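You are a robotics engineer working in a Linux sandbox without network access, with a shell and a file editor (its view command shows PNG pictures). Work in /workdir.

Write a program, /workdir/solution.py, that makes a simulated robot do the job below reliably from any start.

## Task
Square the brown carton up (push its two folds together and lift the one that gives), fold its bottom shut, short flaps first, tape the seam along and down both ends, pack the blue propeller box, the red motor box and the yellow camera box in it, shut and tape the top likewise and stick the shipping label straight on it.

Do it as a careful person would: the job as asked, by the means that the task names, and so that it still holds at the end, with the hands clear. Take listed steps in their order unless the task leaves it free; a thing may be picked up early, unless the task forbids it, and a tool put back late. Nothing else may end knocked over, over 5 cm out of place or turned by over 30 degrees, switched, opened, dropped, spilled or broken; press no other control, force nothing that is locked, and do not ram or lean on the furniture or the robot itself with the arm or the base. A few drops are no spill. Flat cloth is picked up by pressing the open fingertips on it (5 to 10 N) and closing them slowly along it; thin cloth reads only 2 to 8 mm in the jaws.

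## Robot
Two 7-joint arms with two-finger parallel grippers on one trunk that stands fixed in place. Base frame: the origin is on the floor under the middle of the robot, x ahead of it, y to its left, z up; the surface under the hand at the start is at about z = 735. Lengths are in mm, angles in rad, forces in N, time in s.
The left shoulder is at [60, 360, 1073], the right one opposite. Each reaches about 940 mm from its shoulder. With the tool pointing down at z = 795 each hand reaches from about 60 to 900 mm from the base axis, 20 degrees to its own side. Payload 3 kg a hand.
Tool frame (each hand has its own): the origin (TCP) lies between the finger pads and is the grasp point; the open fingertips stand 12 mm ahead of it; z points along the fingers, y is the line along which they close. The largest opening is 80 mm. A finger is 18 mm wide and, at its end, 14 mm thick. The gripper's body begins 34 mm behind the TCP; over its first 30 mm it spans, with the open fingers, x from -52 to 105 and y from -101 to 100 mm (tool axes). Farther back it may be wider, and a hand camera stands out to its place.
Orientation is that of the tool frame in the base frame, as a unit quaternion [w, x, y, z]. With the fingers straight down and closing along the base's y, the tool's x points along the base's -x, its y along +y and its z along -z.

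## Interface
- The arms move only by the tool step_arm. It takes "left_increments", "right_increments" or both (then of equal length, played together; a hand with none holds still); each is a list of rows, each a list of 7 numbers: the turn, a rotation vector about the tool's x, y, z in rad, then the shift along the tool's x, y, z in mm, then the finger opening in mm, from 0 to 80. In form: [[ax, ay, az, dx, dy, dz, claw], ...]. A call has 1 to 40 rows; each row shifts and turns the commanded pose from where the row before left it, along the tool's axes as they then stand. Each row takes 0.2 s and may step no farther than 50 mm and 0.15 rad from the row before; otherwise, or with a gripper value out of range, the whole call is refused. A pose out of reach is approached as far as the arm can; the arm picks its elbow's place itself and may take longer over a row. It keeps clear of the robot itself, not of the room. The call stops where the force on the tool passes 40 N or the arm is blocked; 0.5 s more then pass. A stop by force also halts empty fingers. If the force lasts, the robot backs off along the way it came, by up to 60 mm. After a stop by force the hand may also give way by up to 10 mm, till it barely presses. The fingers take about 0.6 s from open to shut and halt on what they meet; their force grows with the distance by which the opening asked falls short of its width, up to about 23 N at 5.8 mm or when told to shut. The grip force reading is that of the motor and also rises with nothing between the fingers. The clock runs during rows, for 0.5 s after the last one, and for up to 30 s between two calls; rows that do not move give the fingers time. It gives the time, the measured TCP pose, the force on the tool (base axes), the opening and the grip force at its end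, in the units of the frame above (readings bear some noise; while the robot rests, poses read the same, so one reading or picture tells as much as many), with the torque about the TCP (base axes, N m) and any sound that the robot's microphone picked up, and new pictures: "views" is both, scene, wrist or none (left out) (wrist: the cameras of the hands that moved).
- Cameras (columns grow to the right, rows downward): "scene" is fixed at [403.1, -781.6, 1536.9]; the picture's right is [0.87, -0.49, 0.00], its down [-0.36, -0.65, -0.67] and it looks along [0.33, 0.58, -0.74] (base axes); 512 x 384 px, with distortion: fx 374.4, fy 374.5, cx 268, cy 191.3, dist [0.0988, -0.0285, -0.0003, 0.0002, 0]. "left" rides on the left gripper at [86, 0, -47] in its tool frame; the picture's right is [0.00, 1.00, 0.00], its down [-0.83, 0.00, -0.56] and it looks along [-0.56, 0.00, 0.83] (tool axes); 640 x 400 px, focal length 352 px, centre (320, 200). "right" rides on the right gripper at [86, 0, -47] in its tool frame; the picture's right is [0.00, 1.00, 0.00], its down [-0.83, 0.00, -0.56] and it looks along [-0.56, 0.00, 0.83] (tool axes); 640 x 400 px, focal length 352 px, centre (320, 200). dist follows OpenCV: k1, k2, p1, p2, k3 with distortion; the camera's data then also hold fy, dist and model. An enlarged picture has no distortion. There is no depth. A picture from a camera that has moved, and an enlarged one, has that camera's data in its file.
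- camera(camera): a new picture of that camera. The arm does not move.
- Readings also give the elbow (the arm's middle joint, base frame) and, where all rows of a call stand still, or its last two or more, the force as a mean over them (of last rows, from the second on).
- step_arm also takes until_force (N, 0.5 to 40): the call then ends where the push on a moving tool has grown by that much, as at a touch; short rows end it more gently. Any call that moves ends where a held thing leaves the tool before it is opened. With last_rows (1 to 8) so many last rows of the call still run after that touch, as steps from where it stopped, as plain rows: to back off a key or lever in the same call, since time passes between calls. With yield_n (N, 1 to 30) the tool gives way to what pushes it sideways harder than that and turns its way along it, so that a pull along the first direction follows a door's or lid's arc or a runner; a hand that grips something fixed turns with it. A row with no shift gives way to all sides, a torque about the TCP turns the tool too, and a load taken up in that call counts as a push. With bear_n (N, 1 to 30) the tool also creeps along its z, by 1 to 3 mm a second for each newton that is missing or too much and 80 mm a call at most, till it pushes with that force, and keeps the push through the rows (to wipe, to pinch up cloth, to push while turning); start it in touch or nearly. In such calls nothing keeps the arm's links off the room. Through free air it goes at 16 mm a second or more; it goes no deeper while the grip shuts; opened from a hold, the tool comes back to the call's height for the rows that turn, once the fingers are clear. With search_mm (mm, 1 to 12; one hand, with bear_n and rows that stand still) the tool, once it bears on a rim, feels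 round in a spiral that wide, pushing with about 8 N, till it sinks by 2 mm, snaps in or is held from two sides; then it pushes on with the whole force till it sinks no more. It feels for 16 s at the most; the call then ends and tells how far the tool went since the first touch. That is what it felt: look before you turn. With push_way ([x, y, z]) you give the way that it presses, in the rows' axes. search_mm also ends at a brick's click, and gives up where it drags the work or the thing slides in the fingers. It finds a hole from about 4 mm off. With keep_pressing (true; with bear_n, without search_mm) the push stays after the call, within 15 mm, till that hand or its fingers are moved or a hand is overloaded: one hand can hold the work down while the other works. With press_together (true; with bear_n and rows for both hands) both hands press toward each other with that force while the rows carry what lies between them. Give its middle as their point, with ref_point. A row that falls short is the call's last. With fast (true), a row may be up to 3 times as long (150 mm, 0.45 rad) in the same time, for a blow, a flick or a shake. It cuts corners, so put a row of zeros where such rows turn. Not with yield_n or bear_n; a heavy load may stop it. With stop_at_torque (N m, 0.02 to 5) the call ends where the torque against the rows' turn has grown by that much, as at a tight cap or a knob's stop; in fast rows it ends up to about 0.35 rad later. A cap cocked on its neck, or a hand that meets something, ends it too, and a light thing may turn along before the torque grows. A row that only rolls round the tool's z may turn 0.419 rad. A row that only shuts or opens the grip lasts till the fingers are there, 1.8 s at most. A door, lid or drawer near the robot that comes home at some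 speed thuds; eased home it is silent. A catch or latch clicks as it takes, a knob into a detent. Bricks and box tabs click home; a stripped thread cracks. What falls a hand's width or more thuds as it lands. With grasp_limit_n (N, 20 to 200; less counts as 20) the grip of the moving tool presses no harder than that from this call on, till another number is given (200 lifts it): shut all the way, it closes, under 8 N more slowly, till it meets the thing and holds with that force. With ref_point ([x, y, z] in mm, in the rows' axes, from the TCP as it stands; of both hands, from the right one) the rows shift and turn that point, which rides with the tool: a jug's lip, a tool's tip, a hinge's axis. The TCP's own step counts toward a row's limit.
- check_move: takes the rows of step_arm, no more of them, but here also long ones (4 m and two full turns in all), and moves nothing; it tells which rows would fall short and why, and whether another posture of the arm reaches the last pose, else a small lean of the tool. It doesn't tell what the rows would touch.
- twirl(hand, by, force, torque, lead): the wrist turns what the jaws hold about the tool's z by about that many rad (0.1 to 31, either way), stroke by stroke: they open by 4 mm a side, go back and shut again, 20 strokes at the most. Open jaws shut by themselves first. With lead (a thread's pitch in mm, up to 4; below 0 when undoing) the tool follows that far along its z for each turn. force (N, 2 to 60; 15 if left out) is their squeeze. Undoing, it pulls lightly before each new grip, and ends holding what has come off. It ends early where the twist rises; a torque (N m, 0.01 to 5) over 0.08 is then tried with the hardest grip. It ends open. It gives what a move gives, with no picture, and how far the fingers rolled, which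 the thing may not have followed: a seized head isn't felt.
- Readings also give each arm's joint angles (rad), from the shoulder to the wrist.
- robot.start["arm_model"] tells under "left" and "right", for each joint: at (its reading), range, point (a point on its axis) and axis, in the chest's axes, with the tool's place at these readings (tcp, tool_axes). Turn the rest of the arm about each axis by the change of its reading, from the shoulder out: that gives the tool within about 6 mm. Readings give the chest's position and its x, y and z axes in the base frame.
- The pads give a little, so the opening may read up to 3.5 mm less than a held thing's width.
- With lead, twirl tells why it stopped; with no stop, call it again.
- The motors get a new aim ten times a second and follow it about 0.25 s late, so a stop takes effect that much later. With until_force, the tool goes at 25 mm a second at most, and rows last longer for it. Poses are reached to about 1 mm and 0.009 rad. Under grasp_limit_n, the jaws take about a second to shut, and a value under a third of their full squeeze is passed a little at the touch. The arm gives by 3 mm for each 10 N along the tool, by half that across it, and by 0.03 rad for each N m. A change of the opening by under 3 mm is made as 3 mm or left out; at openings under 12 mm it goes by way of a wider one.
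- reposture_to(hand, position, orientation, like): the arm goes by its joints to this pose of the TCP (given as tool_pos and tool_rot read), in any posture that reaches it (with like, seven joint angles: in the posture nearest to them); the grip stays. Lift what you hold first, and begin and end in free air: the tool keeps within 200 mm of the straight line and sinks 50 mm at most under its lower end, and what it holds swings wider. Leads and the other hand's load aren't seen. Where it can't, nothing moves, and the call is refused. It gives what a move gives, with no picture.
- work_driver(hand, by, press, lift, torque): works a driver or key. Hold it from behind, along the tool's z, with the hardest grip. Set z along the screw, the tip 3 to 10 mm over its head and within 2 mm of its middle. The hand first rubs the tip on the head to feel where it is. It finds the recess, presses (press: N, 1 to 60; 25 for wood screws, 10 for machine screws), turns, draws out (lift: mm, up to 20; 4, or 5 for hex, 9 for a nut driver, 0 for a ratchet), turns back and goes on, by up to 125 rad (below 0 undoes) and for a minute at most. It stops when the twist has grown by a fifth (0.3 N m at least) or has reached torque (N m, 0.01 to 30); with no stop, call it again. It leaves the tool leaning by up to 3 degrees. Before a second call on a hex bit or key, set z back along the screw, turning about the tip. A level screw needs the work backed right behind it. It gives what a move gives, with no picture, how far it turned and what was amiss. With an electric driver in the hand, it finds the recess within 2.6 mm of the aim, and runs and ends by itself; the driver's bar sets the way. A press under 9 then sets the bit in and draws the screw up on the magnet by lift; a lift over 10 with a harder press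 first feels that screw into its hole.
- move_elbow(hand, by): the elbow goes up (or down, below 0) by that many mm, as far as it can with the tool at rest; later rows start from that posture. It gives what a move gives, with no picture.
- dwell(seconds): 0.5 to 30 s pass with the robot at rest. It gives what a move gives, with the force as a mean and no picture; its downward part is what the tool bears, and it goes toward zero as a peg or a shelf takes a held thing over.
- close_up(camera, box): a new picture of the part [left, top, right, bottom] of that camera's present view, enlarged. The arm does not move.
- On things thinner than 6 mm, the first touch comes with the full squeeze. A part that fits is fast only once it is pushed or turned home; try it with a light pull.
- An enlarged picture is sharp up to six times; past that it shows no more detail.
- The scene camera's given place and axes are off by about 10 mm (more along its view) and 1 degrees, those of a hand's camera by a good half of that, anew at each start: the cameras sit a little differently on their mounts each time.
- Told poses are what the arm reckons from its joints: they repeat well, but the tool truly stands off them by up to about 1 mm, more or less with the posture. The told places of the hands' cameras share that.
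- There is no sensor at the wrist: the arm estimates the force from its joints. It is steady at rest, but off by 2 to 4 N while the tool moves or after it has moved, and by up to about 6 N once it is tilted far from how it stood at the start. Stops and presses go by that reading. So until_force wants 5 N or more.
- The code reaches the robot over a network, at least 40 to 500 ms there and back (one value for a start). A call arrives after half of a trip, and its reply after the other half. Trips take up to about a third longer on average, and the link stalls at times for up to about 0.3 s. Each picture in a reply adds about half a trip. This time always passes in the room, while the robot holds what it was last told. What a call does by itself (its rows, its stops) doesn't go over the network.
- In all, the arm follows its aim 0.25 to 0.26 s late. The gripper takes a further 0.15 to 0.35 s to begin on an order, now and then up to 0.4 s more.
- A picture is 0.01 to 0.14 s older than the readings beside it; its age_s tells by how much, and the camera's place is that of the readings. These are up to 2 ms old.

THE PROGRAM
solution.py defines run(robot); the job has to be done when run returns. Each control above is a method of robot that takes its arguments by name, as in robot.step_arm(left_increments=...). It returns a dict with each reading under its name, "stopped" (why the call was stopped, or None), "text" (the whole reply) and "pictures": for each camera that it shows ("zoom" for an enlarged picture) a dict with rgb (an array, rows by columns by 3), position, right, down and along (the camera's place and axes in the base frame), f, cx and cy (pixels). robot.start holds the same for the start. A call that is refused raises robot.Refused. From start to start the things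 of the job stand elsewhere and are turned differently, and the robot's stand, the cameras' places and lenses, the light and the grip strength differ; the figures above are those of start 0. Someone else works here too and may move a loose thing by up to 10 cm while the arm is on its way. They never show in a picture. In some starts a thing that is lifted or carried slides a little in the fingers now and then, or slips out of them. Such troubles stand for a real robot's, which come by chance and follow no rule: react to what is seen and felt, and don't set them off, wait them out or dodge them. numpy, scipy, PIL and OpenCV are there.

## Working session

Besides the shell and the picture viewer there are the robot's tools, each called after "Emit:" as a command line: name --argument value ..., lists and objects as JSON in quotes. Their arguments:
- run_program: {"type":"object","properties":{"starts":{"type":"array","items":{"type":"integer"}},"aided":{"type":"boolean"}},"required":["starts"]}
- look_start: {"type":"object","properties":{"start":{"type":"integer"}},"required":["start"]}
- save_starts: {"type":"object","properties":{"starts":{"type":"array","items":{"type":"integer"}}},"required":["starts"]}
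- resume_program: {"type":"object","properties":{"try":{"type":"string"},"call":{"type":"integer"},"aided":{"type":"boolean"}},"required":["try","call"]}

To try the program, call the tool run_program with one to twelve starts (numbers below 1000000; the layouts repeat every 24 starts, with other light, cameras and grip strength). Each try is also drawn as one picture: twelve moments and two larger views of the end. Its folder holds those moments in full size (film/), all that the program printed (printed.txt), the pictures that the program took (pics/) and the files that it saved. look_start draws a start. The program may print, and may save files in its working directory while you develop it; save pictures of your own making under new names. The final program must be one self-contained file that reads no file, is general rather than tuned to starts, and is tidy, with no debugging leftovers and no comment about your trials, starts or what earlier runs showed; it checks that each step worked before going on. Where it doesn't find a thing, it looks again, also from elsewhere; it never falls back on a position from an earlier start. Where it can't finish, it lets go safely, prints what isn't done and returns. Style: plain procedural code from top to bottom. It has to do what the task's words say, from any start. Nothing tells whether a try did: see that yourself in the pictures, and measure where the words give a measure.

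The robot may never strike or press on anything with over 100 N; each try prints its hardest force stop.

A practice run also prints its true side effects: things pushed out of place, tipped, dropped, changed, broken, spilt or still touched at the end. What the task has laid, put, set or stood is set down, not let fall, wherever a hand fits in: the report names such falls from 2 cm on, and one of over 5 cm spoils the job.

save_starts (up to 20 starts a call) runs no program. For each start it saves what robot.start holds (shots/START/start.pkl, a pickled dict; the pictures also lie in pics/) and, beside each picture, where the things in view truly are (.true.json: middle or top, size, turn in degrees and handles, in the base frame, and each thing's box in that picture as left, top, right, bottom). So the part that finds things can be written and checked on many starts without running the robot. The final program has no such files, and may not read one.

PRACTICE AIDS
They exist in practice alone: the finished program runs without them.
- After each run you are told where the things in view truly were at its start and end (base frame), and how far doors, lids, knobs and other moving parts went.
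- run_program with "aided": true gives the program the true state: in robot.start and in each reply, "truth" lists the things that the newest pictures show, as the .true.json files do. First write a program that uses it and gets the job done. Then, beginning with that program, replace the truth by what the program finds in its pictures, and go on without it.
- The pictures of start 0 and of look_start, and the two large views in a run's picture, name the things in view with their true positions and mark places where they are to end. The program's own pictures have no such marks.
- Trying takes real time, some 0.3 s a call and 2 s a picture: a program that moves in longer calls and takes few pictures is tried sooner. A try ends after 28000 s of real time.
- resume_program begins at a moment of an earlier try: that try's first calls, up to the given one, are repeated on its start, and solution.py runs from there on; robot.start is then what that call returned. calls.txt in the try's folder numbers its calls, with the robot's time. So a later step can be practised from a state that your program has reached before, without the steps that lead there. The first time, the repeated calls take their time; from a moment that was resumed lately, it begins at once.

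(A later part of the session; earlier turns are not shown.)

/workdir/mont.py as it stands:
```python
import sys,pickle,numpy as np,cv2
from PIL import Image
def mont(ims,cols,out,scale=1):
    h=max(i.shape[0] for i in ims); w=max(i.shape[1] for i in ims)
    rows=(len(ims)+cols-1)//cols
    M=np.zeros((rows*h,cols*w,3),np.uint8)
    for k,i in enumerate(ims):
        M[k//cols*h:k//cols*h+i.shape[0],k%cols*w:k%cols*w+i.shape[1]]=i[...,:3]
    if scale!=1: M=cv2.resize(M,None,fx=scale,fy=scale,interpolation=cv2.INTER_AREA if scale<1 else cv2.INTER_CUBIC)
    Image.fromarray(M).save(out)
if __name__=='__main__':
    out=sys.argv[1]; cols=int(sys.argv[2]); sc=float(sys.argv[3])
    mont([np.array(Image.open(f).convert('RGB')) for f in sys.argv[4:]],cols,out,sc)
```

View /workdir/v/a.png

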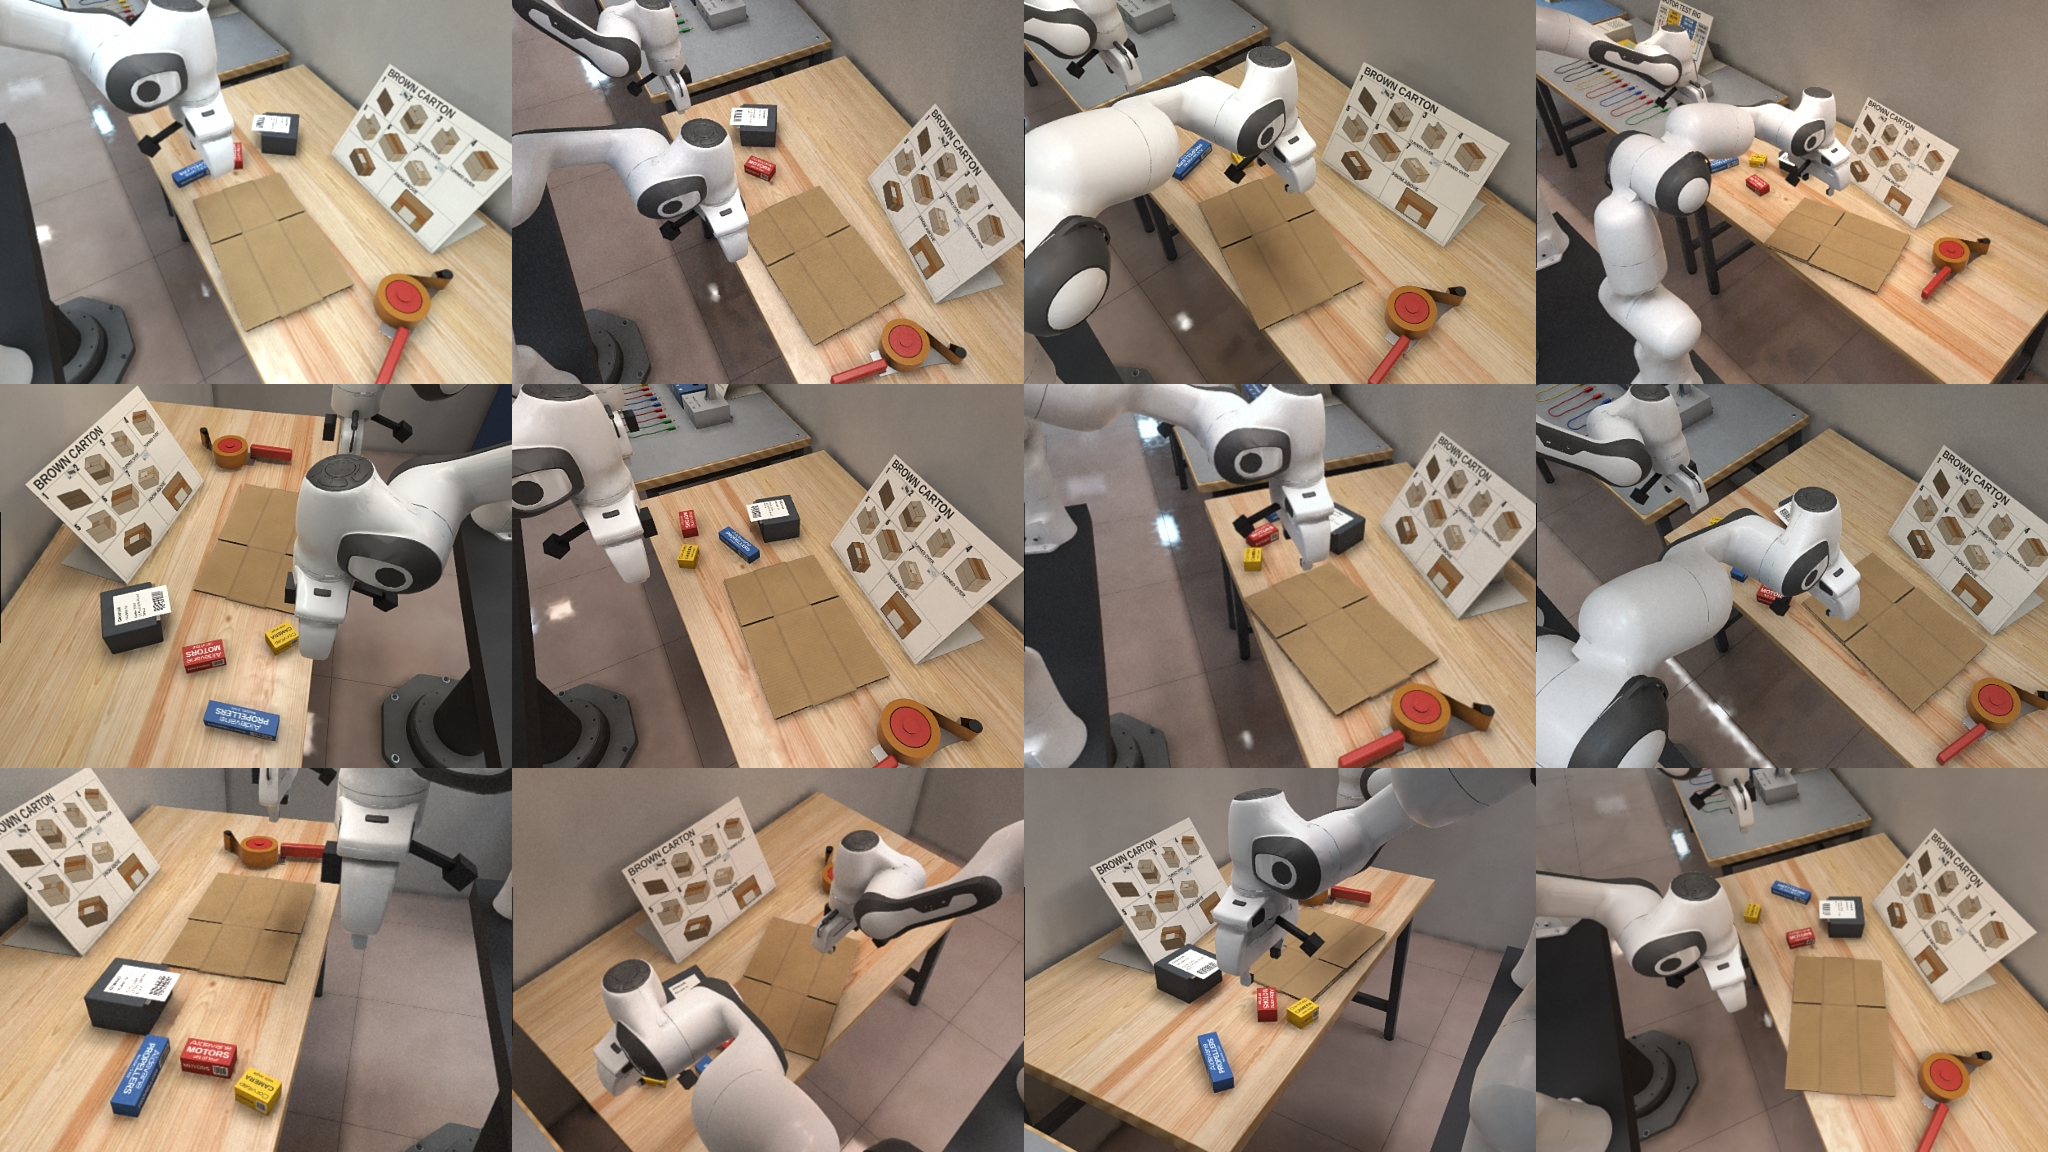

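View /workdir/v/b.png

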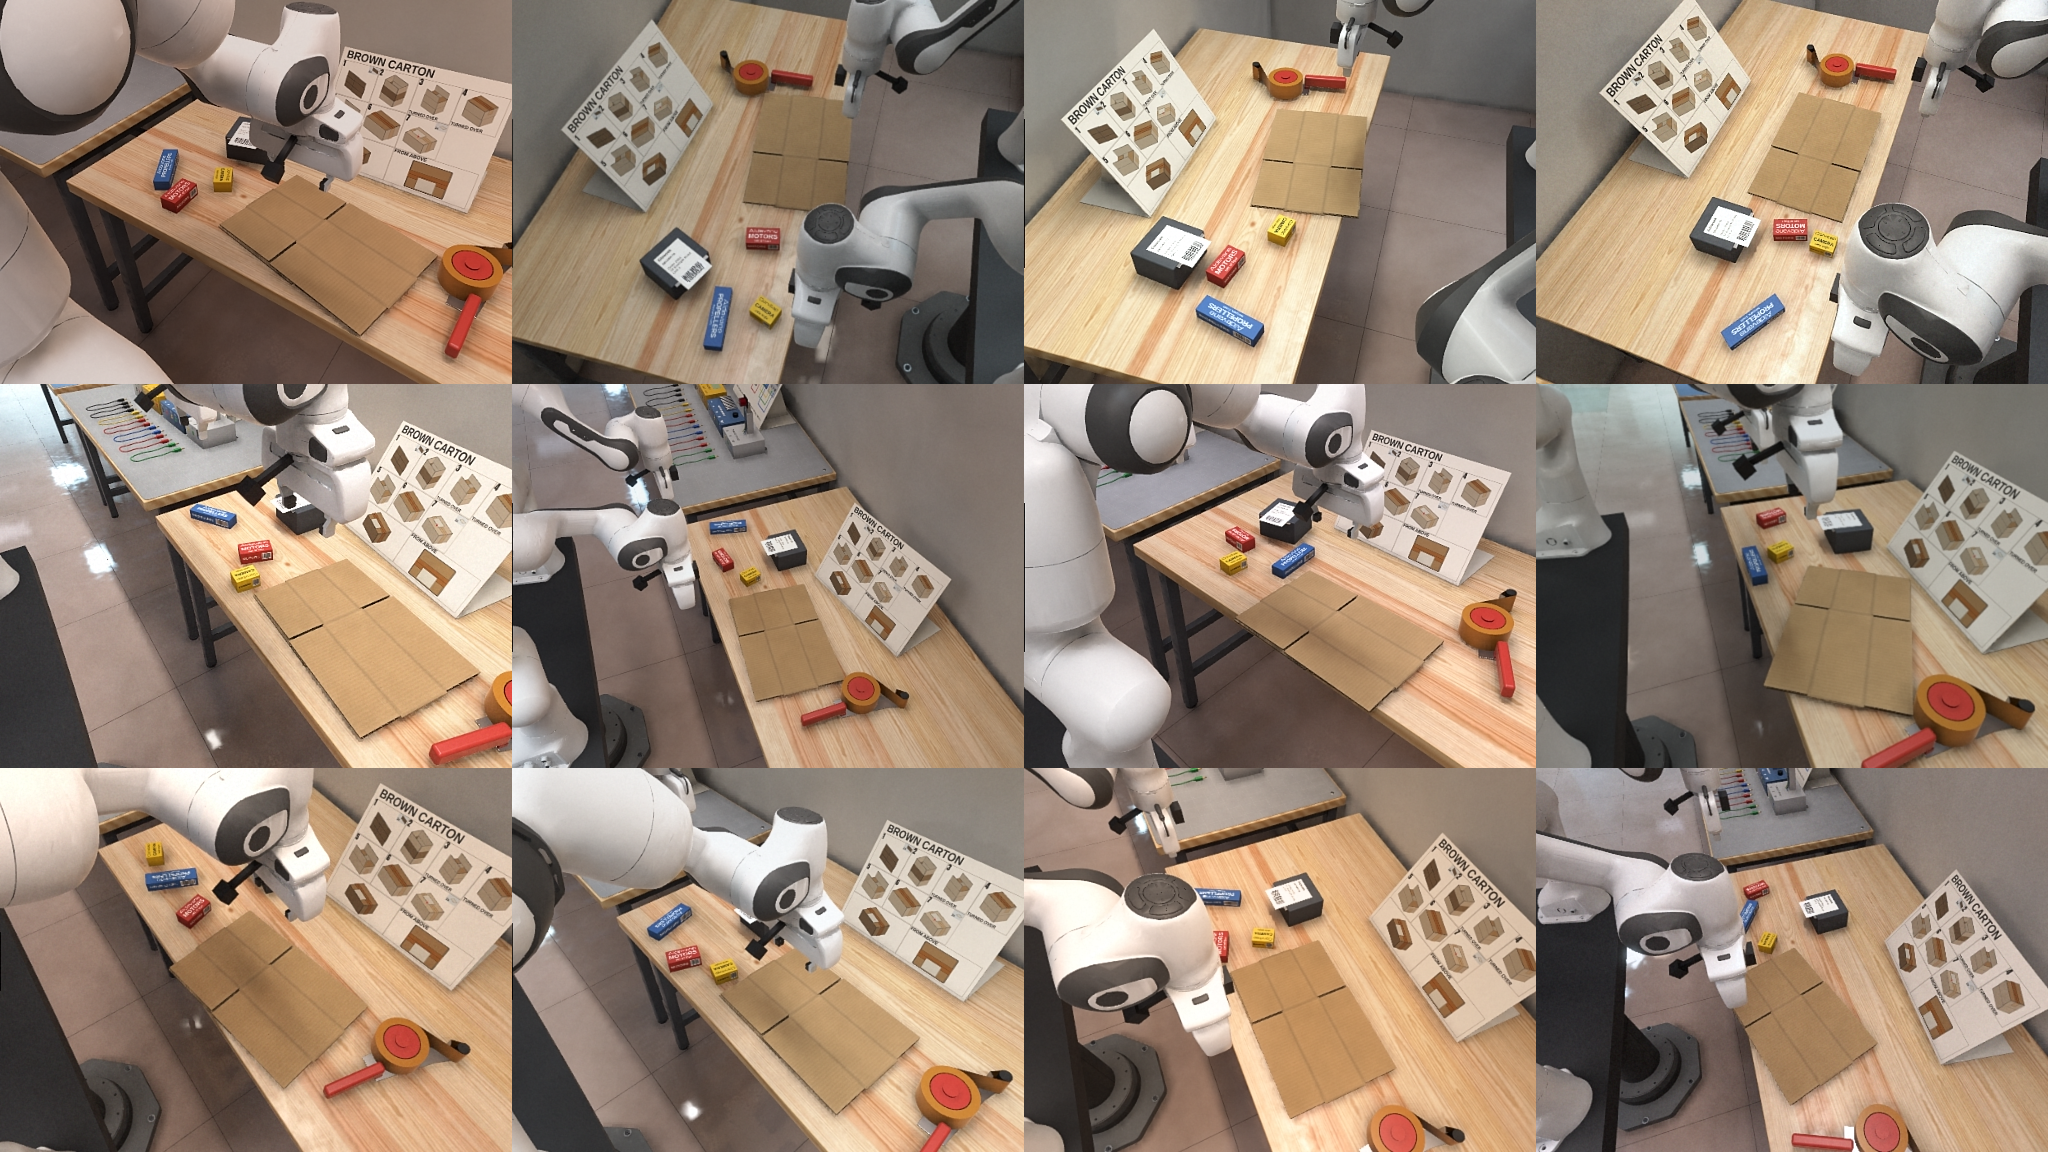

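```bash
cd /workdir; cat > base.py <<'E'
import numpy as np, cv2
from scipy.spatial.transform import Rotation as Rot
from PIL import Image
def quat2R(q): return Rot.from_quat([q[1],q[2],q[3],q[0]]).as_matrix()
def R2quat(R):
    q=Rot.from_matrix(R).as_quat(); return [float(q[3]),float(q[0]),float(q[1]),float(q[2])]
def unit(v):
    v=np.array(v,float); return v/np.linalg.norm(v)
def frame(z,x):
    z=unit(z); x=np.array(x,float); x=unit(x-z*(x@z)); return np.column_stack([x,np.cross(z,x),z])
class G: pass
def init(robot):
    G.robot=robot; G.s=robot.start; G.claw={h:80. for h in('left','right')}
def pose(h): return np.array(G.s[h+'_tool_pos'],float),quat2R(G.s[h+'_tool_rot'])
def rows_to(p0,R0,p1,R1,claw,step=45,turn=0.14,n=None):
    rv=Rot.from_matrix(R0.T@R1).as_rotvec()
    if n is None: n=int(max(1,np.ceil(np.linalg.norm(p1-p0)/step),np.ceil(np.linalg.norm(rv)/turn)))
    rows=[];R=R0
    for i in range(n):
        d=R.T@((p1-p0)/n); rows.append([*(rv/n),*d,claw]); R=R@Rot.from_rotvec(rv/n).as_matrix()
    return [[float(v) for v in r] for r in rows]
def go(h,p,R=None,claw=None,step=45,**kw):
    p0,R0=pose(h)
    if R is None:R=R0
    if claw is not None:G.claw[h]=claw
    rows=rows_to(p0,R0,np.array(p,float),R,G.claw[h],step)
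    for i in range(0,len(rows),40):
        G.s=G.robot.step_arm(**{h+'_increments':rows[i:i+40]},**kw)
        if G.s['stopped']: break
    p1,R1=pose(h)
    print(h,'to',np.round(p),'err',np.round(p1-p,1),np.round(Rot.from_matrix(R1@R.T).as_rotvec(),3),G.s['stopped'],G.s[h+'_contact_force'])
    return G.s
def look(h,target,dirn,dist,up):
    a=unit(dirn); up=np.array(up,float); d=-unit(up-a*(up@a)); r=np.cross(d,a)
    Cw=np.column_stack([r,d,a]); Ct=np.column_stack([[0,1,0],[-0.827,0,-0.5623],[-0.5623,0,0.827]])
    R=Cw@np.linalg.inv(Ct); R=Rot.from_matrix(R).as_matrix()
    p=np.array(target)-a*dist-R@np.array([86,0,-47.])
    return go(h,p,R)
def save(name,pic): Image.fromarray(pic['rgb']).save(name+'.png')
E
cat base.py > solution.py; cat >> solution.py <<'E'
def run(robot):
    init(robot)
    print(robot.start.get('truth'))
    go('left',[550,400,1050])
    look('right',[990,-300,880],[0.75,0,-0.66],420,[0,0,-1])
    r=robot.camera(camera='right'); save('board',r['pictures']['right']); print(r['text']); print(r.keys())
    for k,b in enumerate([[100,0,340,200],[300,0,540,200],[100,180,340,380],[300,180,540,380]]):
        r=robot.close_up(camera='right',box=b); save('board%d'%k,r['pictures']['zoom'])
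    print(r['text'])
    print({a:(b.shape if hasattr(b,'shape') and b.ndim>1 else b) for a,b in r['pictures']['zoom'].items()})
    look('right',[720,-490,764],[0.3,0,-1],330,[-1,0,0])
    r=robot.camera(camera='right'); save('gun0',r['pictures']['right']); print(r.get('truth'))
    look('right',[720,-490,764],[0.0,0,-1],330,[0,-1,0])
    r=robot.camera(camera='right'); save('gun1',r['pictures']['right'])
    r=robot.close_up(camera='right',box=[120,60,520,340]); save('gun1z',r['pictures']['zoom'])
    look('right',[720,-490,764],[0.0,-1,-1],330,[0,0,-1])
    r=robot.camera(camera='right'); save('gun2',r['pictures']['right'])
    go('right',[500,-300,1050],frame([0,0,-1],[-1,0,0]))
    look('left',[805,185,800],[0.9,0,-0.6],250,[0,0,-1])
    r=robot.camera(camera='left'); save('lab0',r['pictures']['left'])
    look('left',[805,185,800],[0.,0,-1],250,[-1,0,0])
    r=robot.camera(camera='left'); save('lab1',r['pictures']['left']); print(r.get('truth'))
    r=robot.close_up(camera='scene',box=[80,170,200,290]); save('lab2',r['pictures']['zoom'])
    r=robot.close_up(camera='scene',box=[210,45,340,130]); save('gun3',r['pictures']['zoom'])
    r=robot.close_up(camera='scene',box=[0,30,170,210]); save('board5',r['pictures']['zoom'])
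E
```

```text
(no output)
```

Emit:
run_program --starts '[8]' --aided true

```text
start 8: the program ran to its end; ended at 21 s after 22 calls; force stops 0; side effects: none; picture: runs/004_start8/film.png
truly, at the start (base frame, mm): brown carton middle [705.0, -70.0, 737.0], turned -90.0 degrees; blue propeller box middle [747.0, 333.0, 750.0], turned 92.0 degrees; brown carton inside top [660.0, -70.0, 823.0], turned -90.0 degrees; red motor box middle [651.0, 280.0, 752.0], turned -178.0 degrees; yellow camera box middle [554.0, 326.0, 752.0], turned -17.0 degrees; shipping label middle [805.0, 185.0, 810.0], turned -90.0 degrees; brown carton back bottom flap middle [611.0, -240.0, 747.0], turned to 0.0 degrees (shut 90.0, open 0.0); brown carton back wall middle [705.0, -240.0, 747.0], turned to 178.0 degrees (shut 90.0, open 0.0); brown carton front bottom flap middle [611.0, -70.0, 737.0], turned to 0.0 degrees (shut 90.0, open 0.0); brown carton left bottom flap middle [615.0, -35.0, 744.0], turned to 0.0 degrees (shut 90.0, open 0.0); brown carton left wall middle [705.0, -35.0, 744.0], turned to 2.0 degrees (shut 90.0, open 0.0); brown carton back top flap middle [799.0, -240.0, 747.0], turned to 0.0 degrees (shut 90.0, open 0.0); brown carton front top flap middle [799.0, -70.0, 737.0], turned to 0.0 degrees (shut 90.0, open 0.0); brown carton left top flap middle [795.0, -35.0, 744.0], turned to 0.0 degrees (shut 90.0, open 0.0); red tape gun middle [719.0, -488.0, 764.0], turned 5.0 degrees
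truly, at the end (base frame, mm): brown carton middle [705.0, -70.0, 737.0], turned -90.0 degrees; blue propeller box middle [747.0, 333.0, 750.0], turned 92.0 degrees; brown carton inside top [660.0, -70.0, 823.0], turned -90.0 degrees; red motor box middle [651.0, 280.0, 752.0], turned -178.0 degrees; yellow camera box middle [554.0, 326.0, 752.0], turned -17.0 degrees; shipping label middle [805.0, 185.0, 810.0], turned -90.0 degrees; label feeder middle [831.0, 185.0, 772.0], turned -90.0 degrees; red tape gun middle [719.0, -488.0, 764.0], turned 5.0 degrees; brown carton back wall middle [705.0, -240.0, 747.0], turned to 178.0 degrees (shut 90.0, open 0.0); brown carton back top flap middle [799.0, -240.0, 747.0], turned to 0.0 degrees (shut 90.0, open 0.0); brown carton back bottom flap middle [611.0, -240.0, 747.0], turned to 0.0 degrees (shut 90.0, open 0.0); brown carton left top flap middle [795.0, -35.0, 744.0], turned to 0.0 degrees (shut 90.0, open 0.0); brown carton left wall middle [705.0, -35.0, 744.0], turned to 2.0 degrees (shut 90.0, open 0.0); brown carton front top flap middle [799.0, -70.0, 737.0], turned to 0.0 degrees (shut 90.0, open 0.0); brown carton left bottom flap middle [615.0, -35.0, 744.0], turned to 0.0 degrees (shut 90.0, open 0.0); brown carton front bottom flap middle [611.0, -70.0, 737.0], turned to 0.0 degrees (shut 90.0, open 0.0)
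truly, parts that move: brown carton back bottom flap turns from 90 (shut) to 0 (open) degrees: 0 at the start, 0 to 0 on the way, 0 at the end; brown carton back wall turns from 90 (shut) to 0 (open) degrees: 178 at the start, 178 to 178 on the way, 178 at the end; brown carton front bottom flap turns from 90 (shut) to 0 (open) degrees: 0 at the start, 0 to 0 on the way, 0 at the end; brown carton left bottom flap turns from 90 (shut) to 0 (open) degrees: 0 at the start, 0 to 0 on the way, 0 at the end; brown carton left wall turns from 90 (shut) to 0 (open) degrees: 2 at the start, 2 to 2 on the way, 2 at the end; brown carton back top flap turns from 90 (shut) to 0 (open) degrees: 0 at the start, 0 to 0 on the way, 0 at the end; brown carton front top flap turns from 90 (shut) to 0 (open) degrees: 0 at the start, 0 to 0 on the way, 0 at the end; brown carton left top flap turns from 90 (shut) to 0 (open) degrees: 0 at the start, 0 to 0 on the way, 0 at the end
 -70.0, 823.0], 'size': [228.0, 158.0], 'yaw': -90.0}, {'name': 'red motor box', 'centre': [651.0, 280.0, 752.0], 'size': [85.0, 45.0, 35.0], 'yaw': -178.0, 'tilt': 0, 'foot_top_z': [735.0, 770.0]}, {'name': 'yellow camera box', 'centre': [554.0, 326.0, 752.0], 'size': [60.0, 45.0, 35.0], 'yaw': -17.0, 'tilt': 0, 'foot_top_z': [735.0, 770.0]}, {'name': 'shipping label', 'centre': [805.0, 185.0, 810.0], 'size': [76.0, 114.0, 0.0], 'yaw': -90.0, 'tilt': 0, 'foot_top_z': [809.0, 811.0]}, {'name': 'label feeder', 'centre': [831.0, 185.0, 772.0], 'size': [120.0, 118.0, 75.0], 'yaw': -90.0, 'tilt': 0, 'foot_top_z': [735.0, 810.0]}, {'name': 'red tape gun', 'centre': [719.0, -488.0, 764.0], 'size': [307.0, 125.0, 58.0], 'yaw': 5.0, 'tilt': 0, 'foot_top_z': [735.0, 793.0], 'handles': [[627.0, -513.0, 764.0]]}, {'name':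 'brown carton right wall', 'centre': [705.0, -275.0, 740.0], 'moves': 'turns', 'axis': [-1.0, 0.0, 0.0], 'pivot': [705.0, -190.0, 738.0], 'now': 2.0, 'shut_open': [90.0, 0.0]}, {'name': 'brown carton back wall', 'centre': [705.0, -240.0, 747.0], 'moves': 'turns', 'axis': [-1.0, 0.0, 0.0], 'pivot': [705.0, -360.0, 745.0], 'now': 178.0, 'shut_open': [90.0, 0.0]}, {'name': 'brown carton back top flap', 'centre': [799.0, -240.0, 747.0], 'handles': [[834.0, -240.0, 747.0]], 'moves': 'turns', 'axis': [0.0, 1.0, 0.0], 'pivot': [756.0, -240.0, 747.0], 'now': 0.0, 'shut_open': [90.0, 0.0]}, {'name': 'brown carton back bottom flap', 'centre': [611.0, -240.0, 747.0], 'handles': [[576.0, -279.0, 747.0]], 'moves': 'turns', 'axis': [0.0, -1.0, 0.0], 'pivot': [654.0, -240.0, 747.0], 'now': 0.0, 'shut_open': [90.0, 0.0]}, {'name': 'brown carton left top flap', 'centre': [795.0, -35.0, 744.0], 'handles': [[830.0, -35.0, 744.0]], 'moves': 'turns', 'axis': [0.0, 1.0, -0.03], 'pivot': [752.0, -35.0, 744.0], 'now': 0.0, 'shut_open': [90.0, 0.0]}, {'name': 'brown carton left wall', 'centre': [705.0, -35.0, 744.0], 'moves': 'turns', 'axis': [-1.0, 0.0, 0.0], 'pivot': [705.0, -120.0, 745.0], 'now': 2.0, 'shut_open': [90.0, 0.0]}, {'name': 'brown carton front top flap', 'centre': [799.0, -70.0, 737.0], 'handles': [[834.0, -70.0, 737.0]], 'moves': 'turns', 'axis': [0.0, -1.0, 0.0], 'pivot': [756.0, -70.0, 737.0], 'now': 0.0, 'shut_open': [90.0, 0.0]}, {'name': 'brown carton left bottom flap', 'centre': [615.0, -35.0, 744.0], 'handles': [[580.0, -62.0, 745.0]], 'moves': 'turns', 'axis': [0.0, -1.0, 0.03], 'pivot': [658.0, -35.0, 744.0], 'now': 0.0, 'shut_open': [90.0, 0.0]}]
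```

```bash
cd /workdir; R=runs/004_start8; ls -R $R; cut -c1-900 $R/printed.txt; cat $R/calls.txt
```

```text
runs/004_start8:
board.png
board0.png
board1.png
board2.png
board3.png
board5.png
calls.txt
film
film.png
gun0.png
gun1.png
gun1z.png
gun2.png
gun3.png
lab0.png
lab1.png
lab2.png
pics
printed.txt
solution.py

runs/004_start8/film:
00_0s.png
01_0s.png
02_7s.png
03_7s.png
04_7s.png
05_15s.png
06_15s.png
07_21s.png
08_21s.png
09_21s.png
10_21s.png
11_21s.png

runs/004_start8/pics:
000_left.json
000_left.png
000_right.json
000_right.png
000_scene.json
000_scene.png
003_right.json
003_right.png
004_zoom.json
004_zoom.png
005_zoom.json
005_zoom.png
006_zoom.json
006_zoom.png
007_zoom.json
007_zoom.png
010_right.json
010_right.png
012_right.json
012_right.png
013_zoom.json
013_zoom.png
016_right.json
016_right.png
019_left.json
019_left.png
022_left.json
022_left.png
023_zoom.json
023_zoom.png
024_zoom.json
024_zoom.png
025_zoom.json
025_zoom.png
[{'name': 'brown carton', 'centre': [705.0, -70.0, 737.0], 'size': [240.0, 101.0, 4.0], 'yaw': -90.0, 'tilt': 0, 'foot_top_z': [735.0, 738.0]}, {'name': 'blue propeller box', 'centre': [747.0, 333.0, 750.0], 'size': [140.0, 40.0, 30.0], 'yaw': 92.0, 'tilt': 0, 'foot_top_z': [735.0, 765.0]}, {'name': 'brown carton inside', 'top': [660.0, -70.0, 823.0], 'size': [228.0, 158.0], 'yaw': -90.0}, {'name': 'red motor box', 'centre': [651.0, 280.0, 752.0], 'size': [85.0, 45.0, 35.0], 'yaw': -178.0, 'tilt': 0, 'foot_top_z': [735.0, 770.0]}, {'name': 'yellow camera box', 'centre': [554.0, 326.0, 752.0], 'size': [60.0, 45.0, 35.0], 'yaw': -17.0, 'tilt': 0, 'foot_top_z': [735.0, 770.0]}, {'name': 'shipping label', 'centre': [805.0, 185.0, 810.0], 'size': [76.0, 114.0, 0.0], 'yaw': -90.0, 'tilt': 0, 'foot_top_z': [809.0, 811.0]}, {'name':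 'brown carton back bottom flap', 'centre': [611.0, -240.0, 747.
left to [ 550  400 1050] err [-0.3 -0.3  0.2] [-0.002  0.004  0.   ] None [-0.7, -0.9, 0.2]
right to [ 770. -300. 1133.] err [ 0.4 -0.1 -0.4] [-0.001  0.008  0.004] None [-1.5, 0.5, -1.4]
taken
dict_keys(['stopped', 'text', 'taken', 'truth', 'pictures'])
2.00 times; it has an f, cx and cy of its own
{'position': array([ 675.3, -299.6, 1157.5]), 'right': array([-2.5e-03,  1.0e+00, -9.0e-04]), 'down': array([0.6626, 0.0023, 0.749 ]), 'along': array([ 0.749 ,  0.0013, -0.6626]), 'f': 704.3, 'cx': 120.0, 'cy': 40.0, 'age_s': 0.091, 'rgb': (400, 640, 3)}
right to [ 693. -490. 1009.] err [-0.8  0.9  0.1] [ 0.003 -0.011 -0.007] None [0.7, 0.8, -0.4]
[{'name': 'brown carton', 'centre': [705.0, -70.0, 737.0], 'size': [240.0, 101.0, 4.0], 'yaw': -90.0, 'tilt': 0, 'foot_top_z': [735.0, 738.0]}, {'name': 'blue propeller box', 'centre': [747.0, 333.0, 750.0], 'size': [140.0, 40.0, 30.0], 'yaw': 92.0, 'tilt': 0, 'foot_top_z': [735.0, 765.0]}, {'name': 'brown carton inside', 'top': [660.0, -70.0, 823.0], 'size': [228.0, 158.0], 'yaw': -90.0}, {'name': 'red motor box', 'centre': [651.0, 280.0, 752.0], 'size': [85.0, 45.0, 35.0], 'yaw': -178.0, 'tilt': 0, 'foot_top_z': [735.0, 770.0]}, {'name': 'yellow camera box', 'centre': [554.0, 326.0, 752.0], 'size': [60.0, 45.0, 35.0], 'yaw': -17.0, 'tilt': 0, 'foot_top_z': [735.0, 770.0]}, {'name': 'shipping label', 'centre': [805.0, 185.0, 810.0], 'size': [76.0, 114.0, 0.0], 'yaw': -90.0, 'tilt': 0, 'foot_top_z': [809.0, 811.0]}, {'name': 'red tape gun', 'centre': [719.0, -488.0, 764.0], 'size': [307.
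right to [ 720. -445. 1007.] err [ 0.4  0.1 -1.1] [-0.003  0.003  0.001] None [-1.4, -1.3, -0.2]
right to [ 720. -350.  967.] err [  0.2 -12.8   4.8] [ 0.004 -0.145 -0.351] None [-0.9, 0.5, -0.1]
right to [ 500 -300 1050] err [218.7 -61.6 -77.6] [-0.059 -0.244 -1.917] None [-1.1, 0.3, 0.2]
left to [694. 185. 927.] err [-0.3  0.4  1.1] [ 0.002  0.003 -0.002] None [0.4, -1.2, -0.2]
left to [850. 185. 963.] err [-60.    0.1 -14.3] [-0.004 -0.375 -0.001] None [0.9, 0.2, 0.6]
[{'name': 'brown carton', 'centre': [705.0, -70.0, 737.0], 'size': [240.0, 101.0, 4.0], 'yaw': -90.0, 'tilt': 0, 'foot_top_z': [735.0, 738.0]}, {'name': 'blue propeller box', 'centre': [747.0, 333.0, 750.0], 'size': [140.0, 40.0, 30.0], 'yaw': 92.0, 'tilt': 0, 'foot_top_z': [735.0, 765.0]}, {'name': 'brown carton inside', 'top': [660.0, -70.0, 823.0], 'size': [228.0, 158.0], 'yaw': -90.0}, {'name': 'red motor box', 'centre': [651.0, 280.0, 752.0], 'size': [85.0, 45.0, 35.0], 'yaw': -178.0, 'tilt': 0, 'foot_top_z': [735.0, 770.0]}, {'name': 'yellow camera box', 'centre': [554.0, 326.0, 752.0], 'size': [60.0, 45.0, 35.0], 'yaw': -17.0, 'tilt': 0, 'foot_top_z': [735.0, 770.0]}, {'name': 'shipping label', 'centre': [805.0, 185.0, 810.0], 'size': [76.0, 114.0, 0.0], 'yaw': -90.0, 'tilt': 0, 'foot_top_z': [809.0, 811.0]}, {'name': 'label feeder', 'centre': [831.0, 185.0, 772.0], 'size': [120.0
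1 1.4 s step_arm
2 2.9 s step_arm
3 3.0 s camera
4 3.3 s close_up
5 3.6 s close_up
6 4.0 s close_up
7 4.3 s close_up
8 6.5 s step_arm
9 6.6 s camera
10 9.8 s step_arm
11 9.9 s camera
12 10.2 s close_up
13 15.5 s step_arm
14 15.5 s camera
15 16.5 s step_arm
16 18.5 s step_arm
17 18.6 s camera
18 20.5 s step_arm
19 20.6 s camera
20 20.9 s close_up
21 21.2 s close_up
22 21.4 s close_up
```

```bash
cd /workdir; R=runs/004_start8; python3 mont.py v/a.png 2 1 $R/board.png $R/board5.png $R/board0.png $R/board1.png $R/board2.png $R/board3.png;  python3 mont.py v/b.png 2 1 $R/gun0.png $R/gun1.png $R/gun1z.png $R/gun2.png $R/gun3.png $R/lab0.png $R/lab1.png $R/lab2.png
```

```text
(no output)
```

View /workdir/v/a.png

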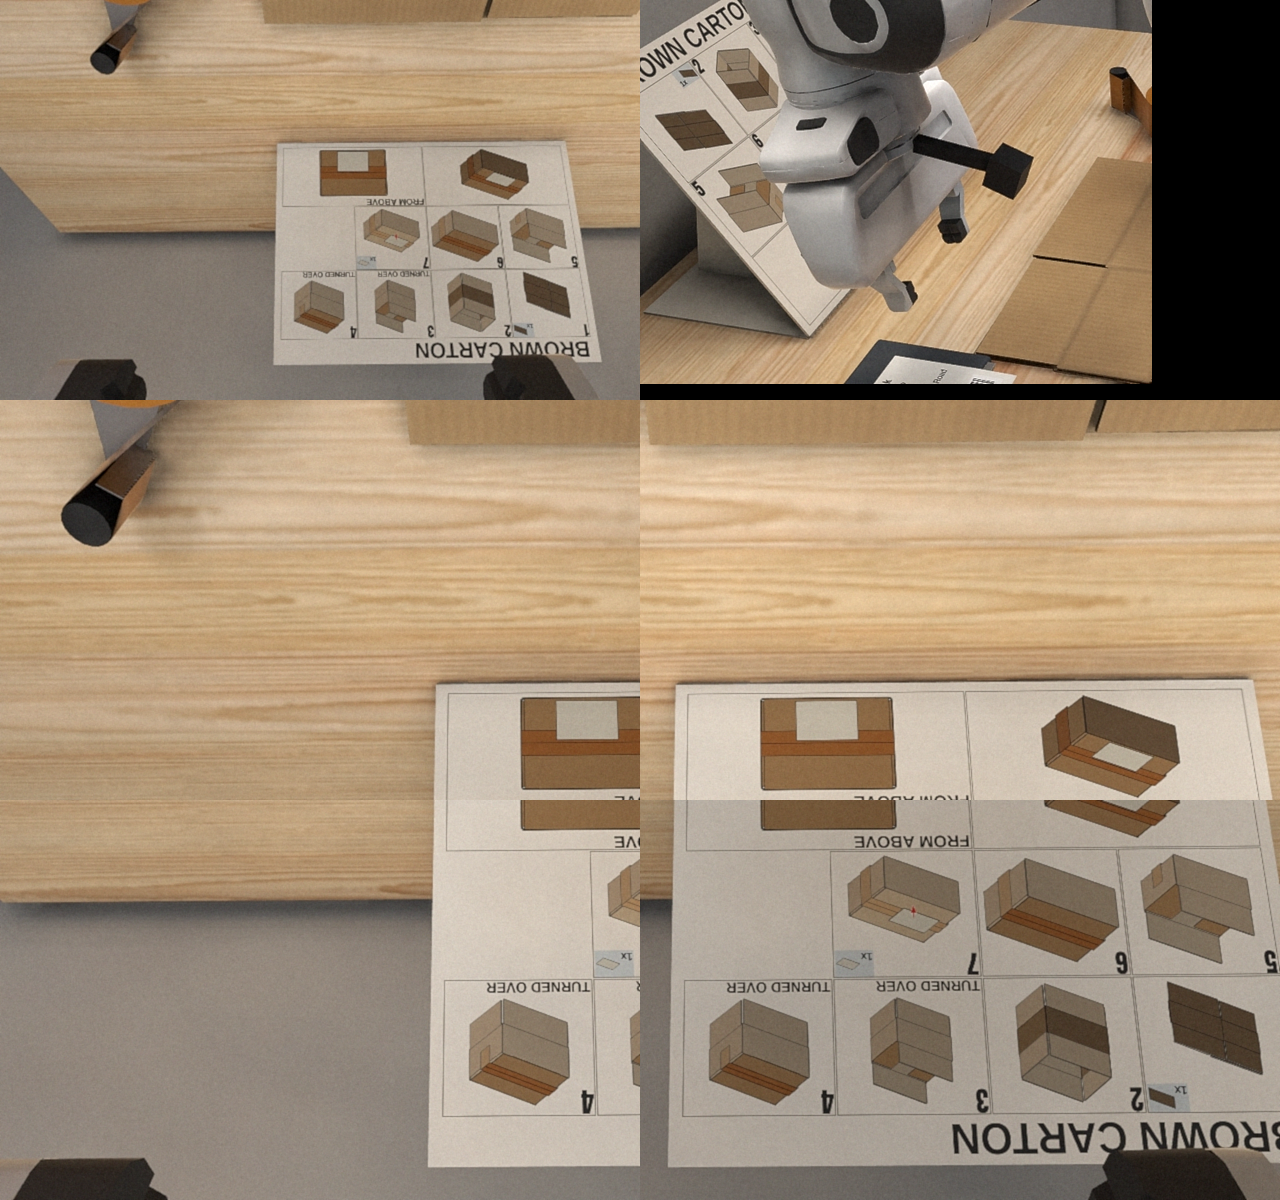

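View /workdir/v/b.png

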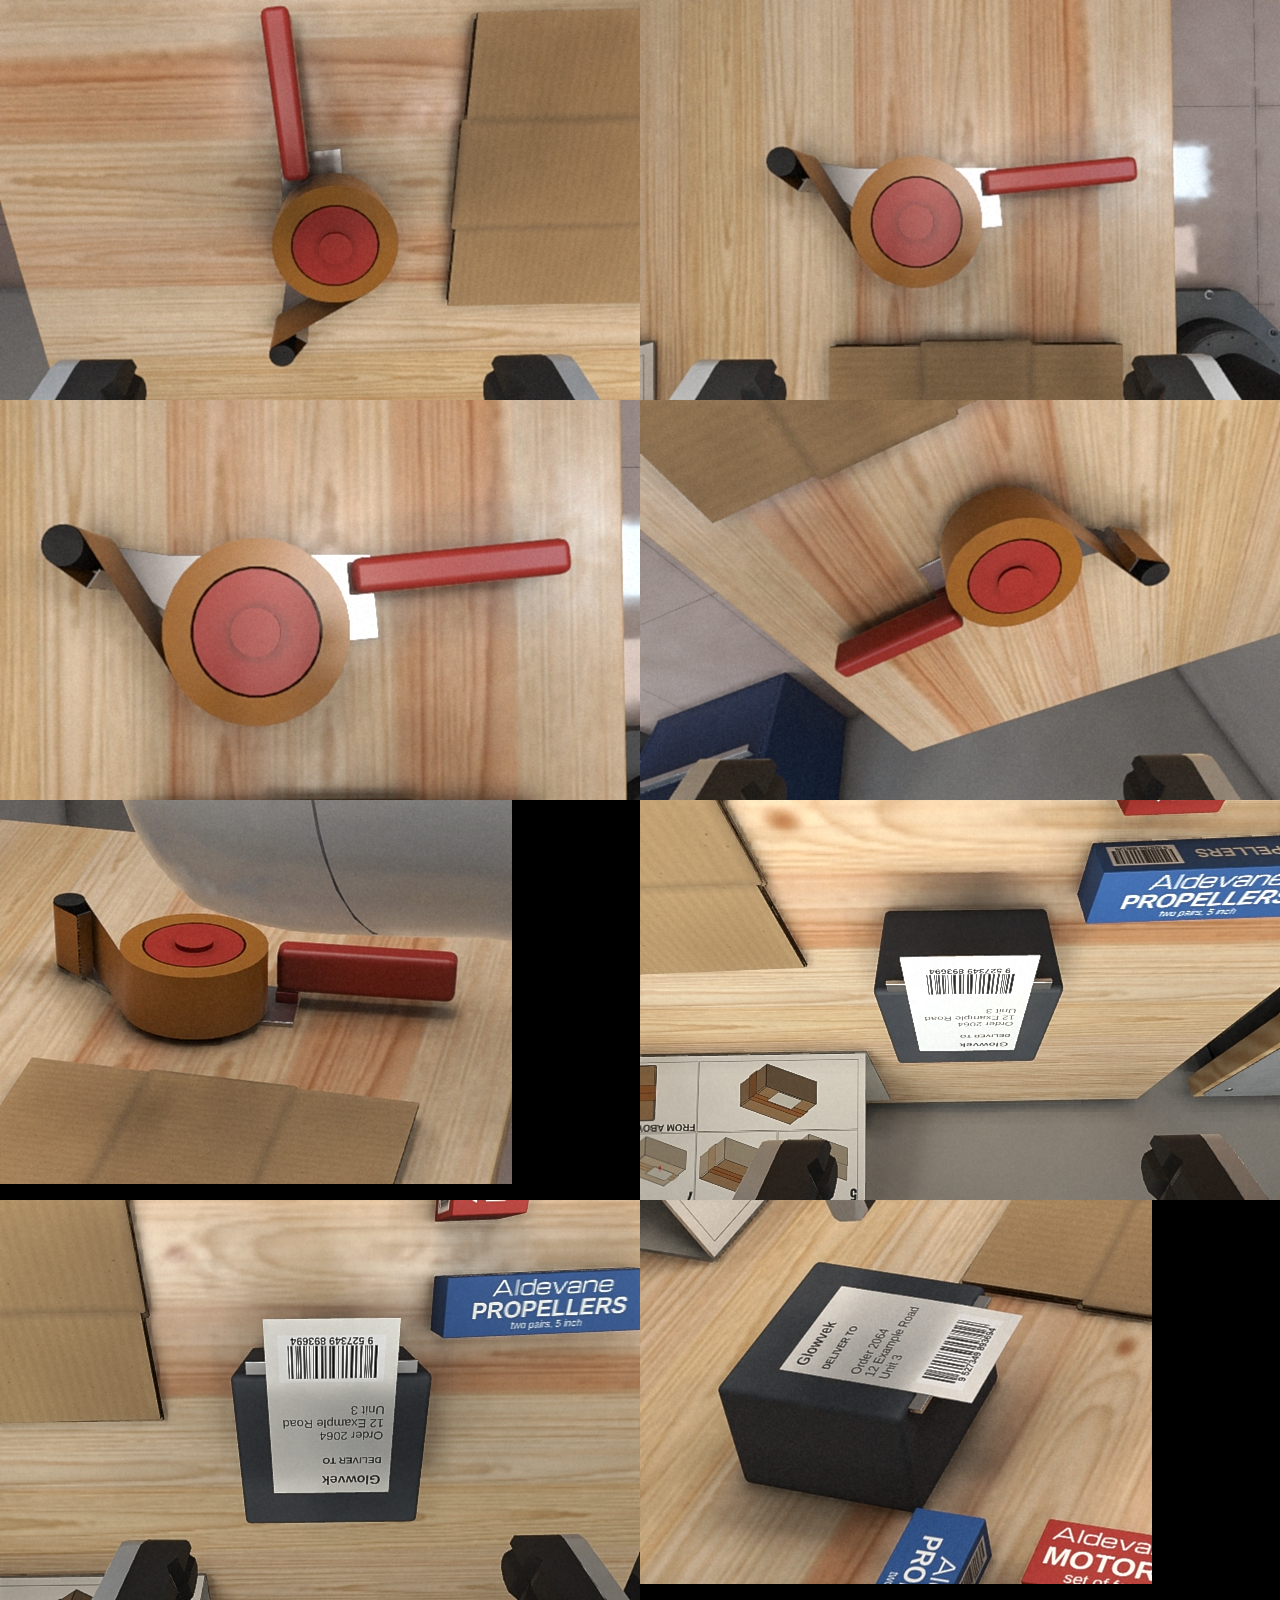

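```bash
cd /workdir; cat base.py > solution.py; cat >> solution.py <<'E'
def zoom(robot,h,P,half,name):
    pic=robot.camera(camera=h)['pictures'][h]
    d=np.array(P)-pic['position']; u=pic['cx']+pic['f']*(d@pic['right'])/(d@pic['along']); v=pic['cy']+pic['f']*(d@pic['down'])/(d@pic['along'])
    r=robot.close_up(camera=h,box=[int(u-half*1.6),int(v-half),int(u+half*1.6),int(v+half)]); save(name,r['pictures']['zoom'])
def run(robot):
    init(robot)
    go('left',[550,400,1050])
    look('right',[990,-300,880],[0.75,0,-0.66],420,[0,0,-1])
    k=0
    for v in [175,240,305]:
        for u in [345,440,530]:
            r=robot.close_up(camera='right',box=[u-60,v-38,u+60,v+38]); Image.fromarray(r['pictures']['zoom']['rgb'][::-1,::-1]).save('board%d.png'%k); k+=1
    N=[858,-530,764]
    look('right',N,[0.15,0,-1],200,[-1,0,0]); zoom(robot,'right',N,70,'n0')
    look('right',N,[0.5,-0.8,-0.7],200,[0,0,-1]); zoom(robot,'right',N,70,'n1')
    look('right',N,[0.6,0.7,-0.7],200,[0,0,-1]); zoom(robot,'right',N,70,'n2')
    look('right',[720,-500,764],[0.5,0.7,-0.7],260,[0,0,-1]); zoom(robot,'right',[720,-500,764],190,'n3')
    look('right',[705,-360,740],[0.6,0.7,-0.7],200,[0,0,-1]); zoom(robot,'right',[690,-360,740],70,'n4')
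    look('right',[570,-150,740],[0.9,0.,-0.3],260,[0,0,-1]); zoom(robot,'right',[570,-150,740],190,'n5')
    look('left',[705,50,740],[0.6,-0.7,-0.7],200,[0,0,-1]); zoom(robot,'left',[690,50,740],70,'n6')
E
```

```text
(no output)
```

Emit:
run_program --starts '[8]'

```text
start 8: the program ran to its end; ended at 25 s after 32 calls; force stops 0; side effects: none; picture: runs/005_start8/film.png
truly, at the start (base frame, mm): brown carton middle [705.0, -70.0, 737.0], turned -90.0 degrees; blue propeller box middle [747.0, 333.0, 750.0], turned 92.0 degrees; brown carton inside top [660.0, -70.0, 823.0], turned -90.0 degrees; red motor box middle [651.0, 280.0, 752.0], turned -178.0 degrees; yellow camera box middle [554.0, 326.0, 752.0], turned -17.0 degrees; shipping label middle [805.0, 185.0, 810.0], turned -90.0 degrees; brown carton back bottom flap middle [611.0, -240.0, 747.0], turned to 0.0 degrees (shut 90.0, open 0.0); brown carton back wall middle [705.0, -240.0, 747.0], turned to 178.0 degrees (shut 90.0, open 0.0); brown carton front bottom flap middle [611.0, -70.0, 737.0], turned to 0.0 degrees (shut 90.0, open 0.0); brown carton left bottom flap middle [615.0, -35.0, 744.0], turned to 0.0 degrees (shut 90.0, open 0.0); brown carton left wall middle [705.0, -35.0, 744.0], turned to 2.0 degrees (shut 90.0, open 0.0); brown carton back top flap middle [799.0, -240.0, 747.0], turned to 0.0 degrees (shut 90.0, open 0.0); brown carton front top flap middle [799.0, -70.0, 737.0], turned to 0.0 degrees (shut 90.0, open 0.0); brown carton left top flap middle [795.0, -35.0, 744.0], turned to 0.0 degrees (shut 90.0, open 0.0); red tape gun middle [719.0, -488.0, 764.0], turned 5.0 degrees
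truly, at the end (base frame, mm): brown carton middle [705.0, -70.0, 737.0], turned -90.0 degrees; blue propeller box middle [747.0, 333.0, 750.0], turned 92.0 degrees; brown carton inside top [660.0, -70.0, 823.0], turned -90.0 degrees; red motor box middle [651.0, 280.0, 752.0], turned -178.0 degrees; yellow camera box middle [554.0, 326.0, 752.0], turned -17.0 degrees; shipping label middle [805.0, 185.0, 810.0], turned -90.0 degrees; brown carton left wall middle [705.0, -35.0, 744.0], turned to 2.0 degrees (shut 90.0, open 0.0); brown carton left bottom flap middle [615.0, -35.0, 744.0], turned to 0.0 degrees (shut 90.0, open 0.0); label feeder middle [831.0, 185.0, 772.0], turned -90.0 degrees; brown carton front bottom flap middle [611.0, -70.0, 737.0], turned to 0.0 degrees (shut 90.0, open 0.0); brown carton left top flap middle [795.0, -35.0, 744.0], turned to 0.0 degrees (shut 90.0, open 0.0); brown carton back bottom flap middle [611.0, -240.0, 747.0], turned to 0.0 degrees (shut 90.0, open 0.0); brown carton front top flap middle [799.0, -70.0, 737.0], turned to 0.0 degrees (shut 90.0, open 0.0); brown carton right bottom flap middle [615.0, -275.0, 740.0], turned to -0.0 degrees (shut 90.0, open 0.0); brown carton back wall middle [705.0, -240.0, 747.0], turned to 178.0 degrees (shut 90.0, open 0.0); brown carton back top flap middle [799.0, -240.0, 747.0], turned to 0.0 degrees (shut 90.0, open 0.0)
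truly, parts that move: brown carton back bottom flap turns from 90 (shut) to 0 (open) degrees: 0 at the start, 0 to 0 on the way, 0 at the end; brown carton back wall turns from 90 (shut) to 0 (open) degrees: 178 at the start, 178 to 178 on the way, 178 at the end; brown carton front bottom flap turns from 90 (shut) to 0 (open) degrees: 0 at the start, 0 to 0 on the way, 0 at the end; brown carton left bottom flap turns from 90 (shut) to 0 (open) degrees: 0 at the start, 0 to 0 on the way, 0 at the end; brown carton left wall turns from 90 (shut) to 0 (open) degrees: 2 at the start, 2 to 2 on the way, 2 at the end; brown carton back top flap turns from 90 (shut) to 0 (open) degrees: 0 at the start, 0 to 0 on the way, 0 at the end; brown carton front top flap turns from 90 (shut) to 0 (open) degrees: 0 at the start, 0 to 0 on the way, 0 at the end; brown carton left top flap turns from 90 (shut) to 0 (open) degrees: 0 at the start, 0 to 0 on the way, 0 at the end
left to [ 550  400 1050] err [ 0.3 -0.5  0.3] [-0.002  0.004 -0.002] None [-1.2, -0.7, -0.1]
right to [ 770. -300. 1133.] err [ 0.4 -0.1  0. ] [-0.001  0.008  0.004] None [-1.6, 0.4, -0.7]
right to [ 885. -530.  882.] err [-57.5 111.7 122.1] [ 0.    -0.346  0.002] None [-0.8, 0.6, -0.3]
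right to [ 824. -476.  867.] err [-0.5  0.5  0.9] [ 0.004 -0.003 -0.006] None [0.6, -0.2, 0.2]
right to [ 817. -578.  868.] err [ 0.2  0.2 -0.5] [-0.003  0.004  0.004] None [0.3, 0.9, 0.4]
right to [ 659. -586.  908.] err [ 0.4  0.4 -0.6] [-0.003 -0.009 -0.003] None [-0.1, 1.7, 0.2]
right to [ 664. -408.  844.] err [-1.1 -0.   0.4] [-0.001  0.01   0.002] None [-1.1, -0.4, 0.4]
right to [ 420. -150.  837.] err [ 1.  -0.3  1. ] [ 0.011 -0.004 -0.002] None [-0.4, 0.4, 0.7]
left to [664.  98. 844.] err [-0.4  0.8  0.6] [ 0.002 -0.004 -0.001] None [1.0, -1.0, 0.3]
```

```bash
cd /workdir; R=runs/005_start8; python3 mont.py v/a.png 3 1 $R/board{8,7,6,5,4,3,2,1,0}.png;  python3 mont.py v/b.png 2 1 $R/n?.png
```

```text
(no output)
```

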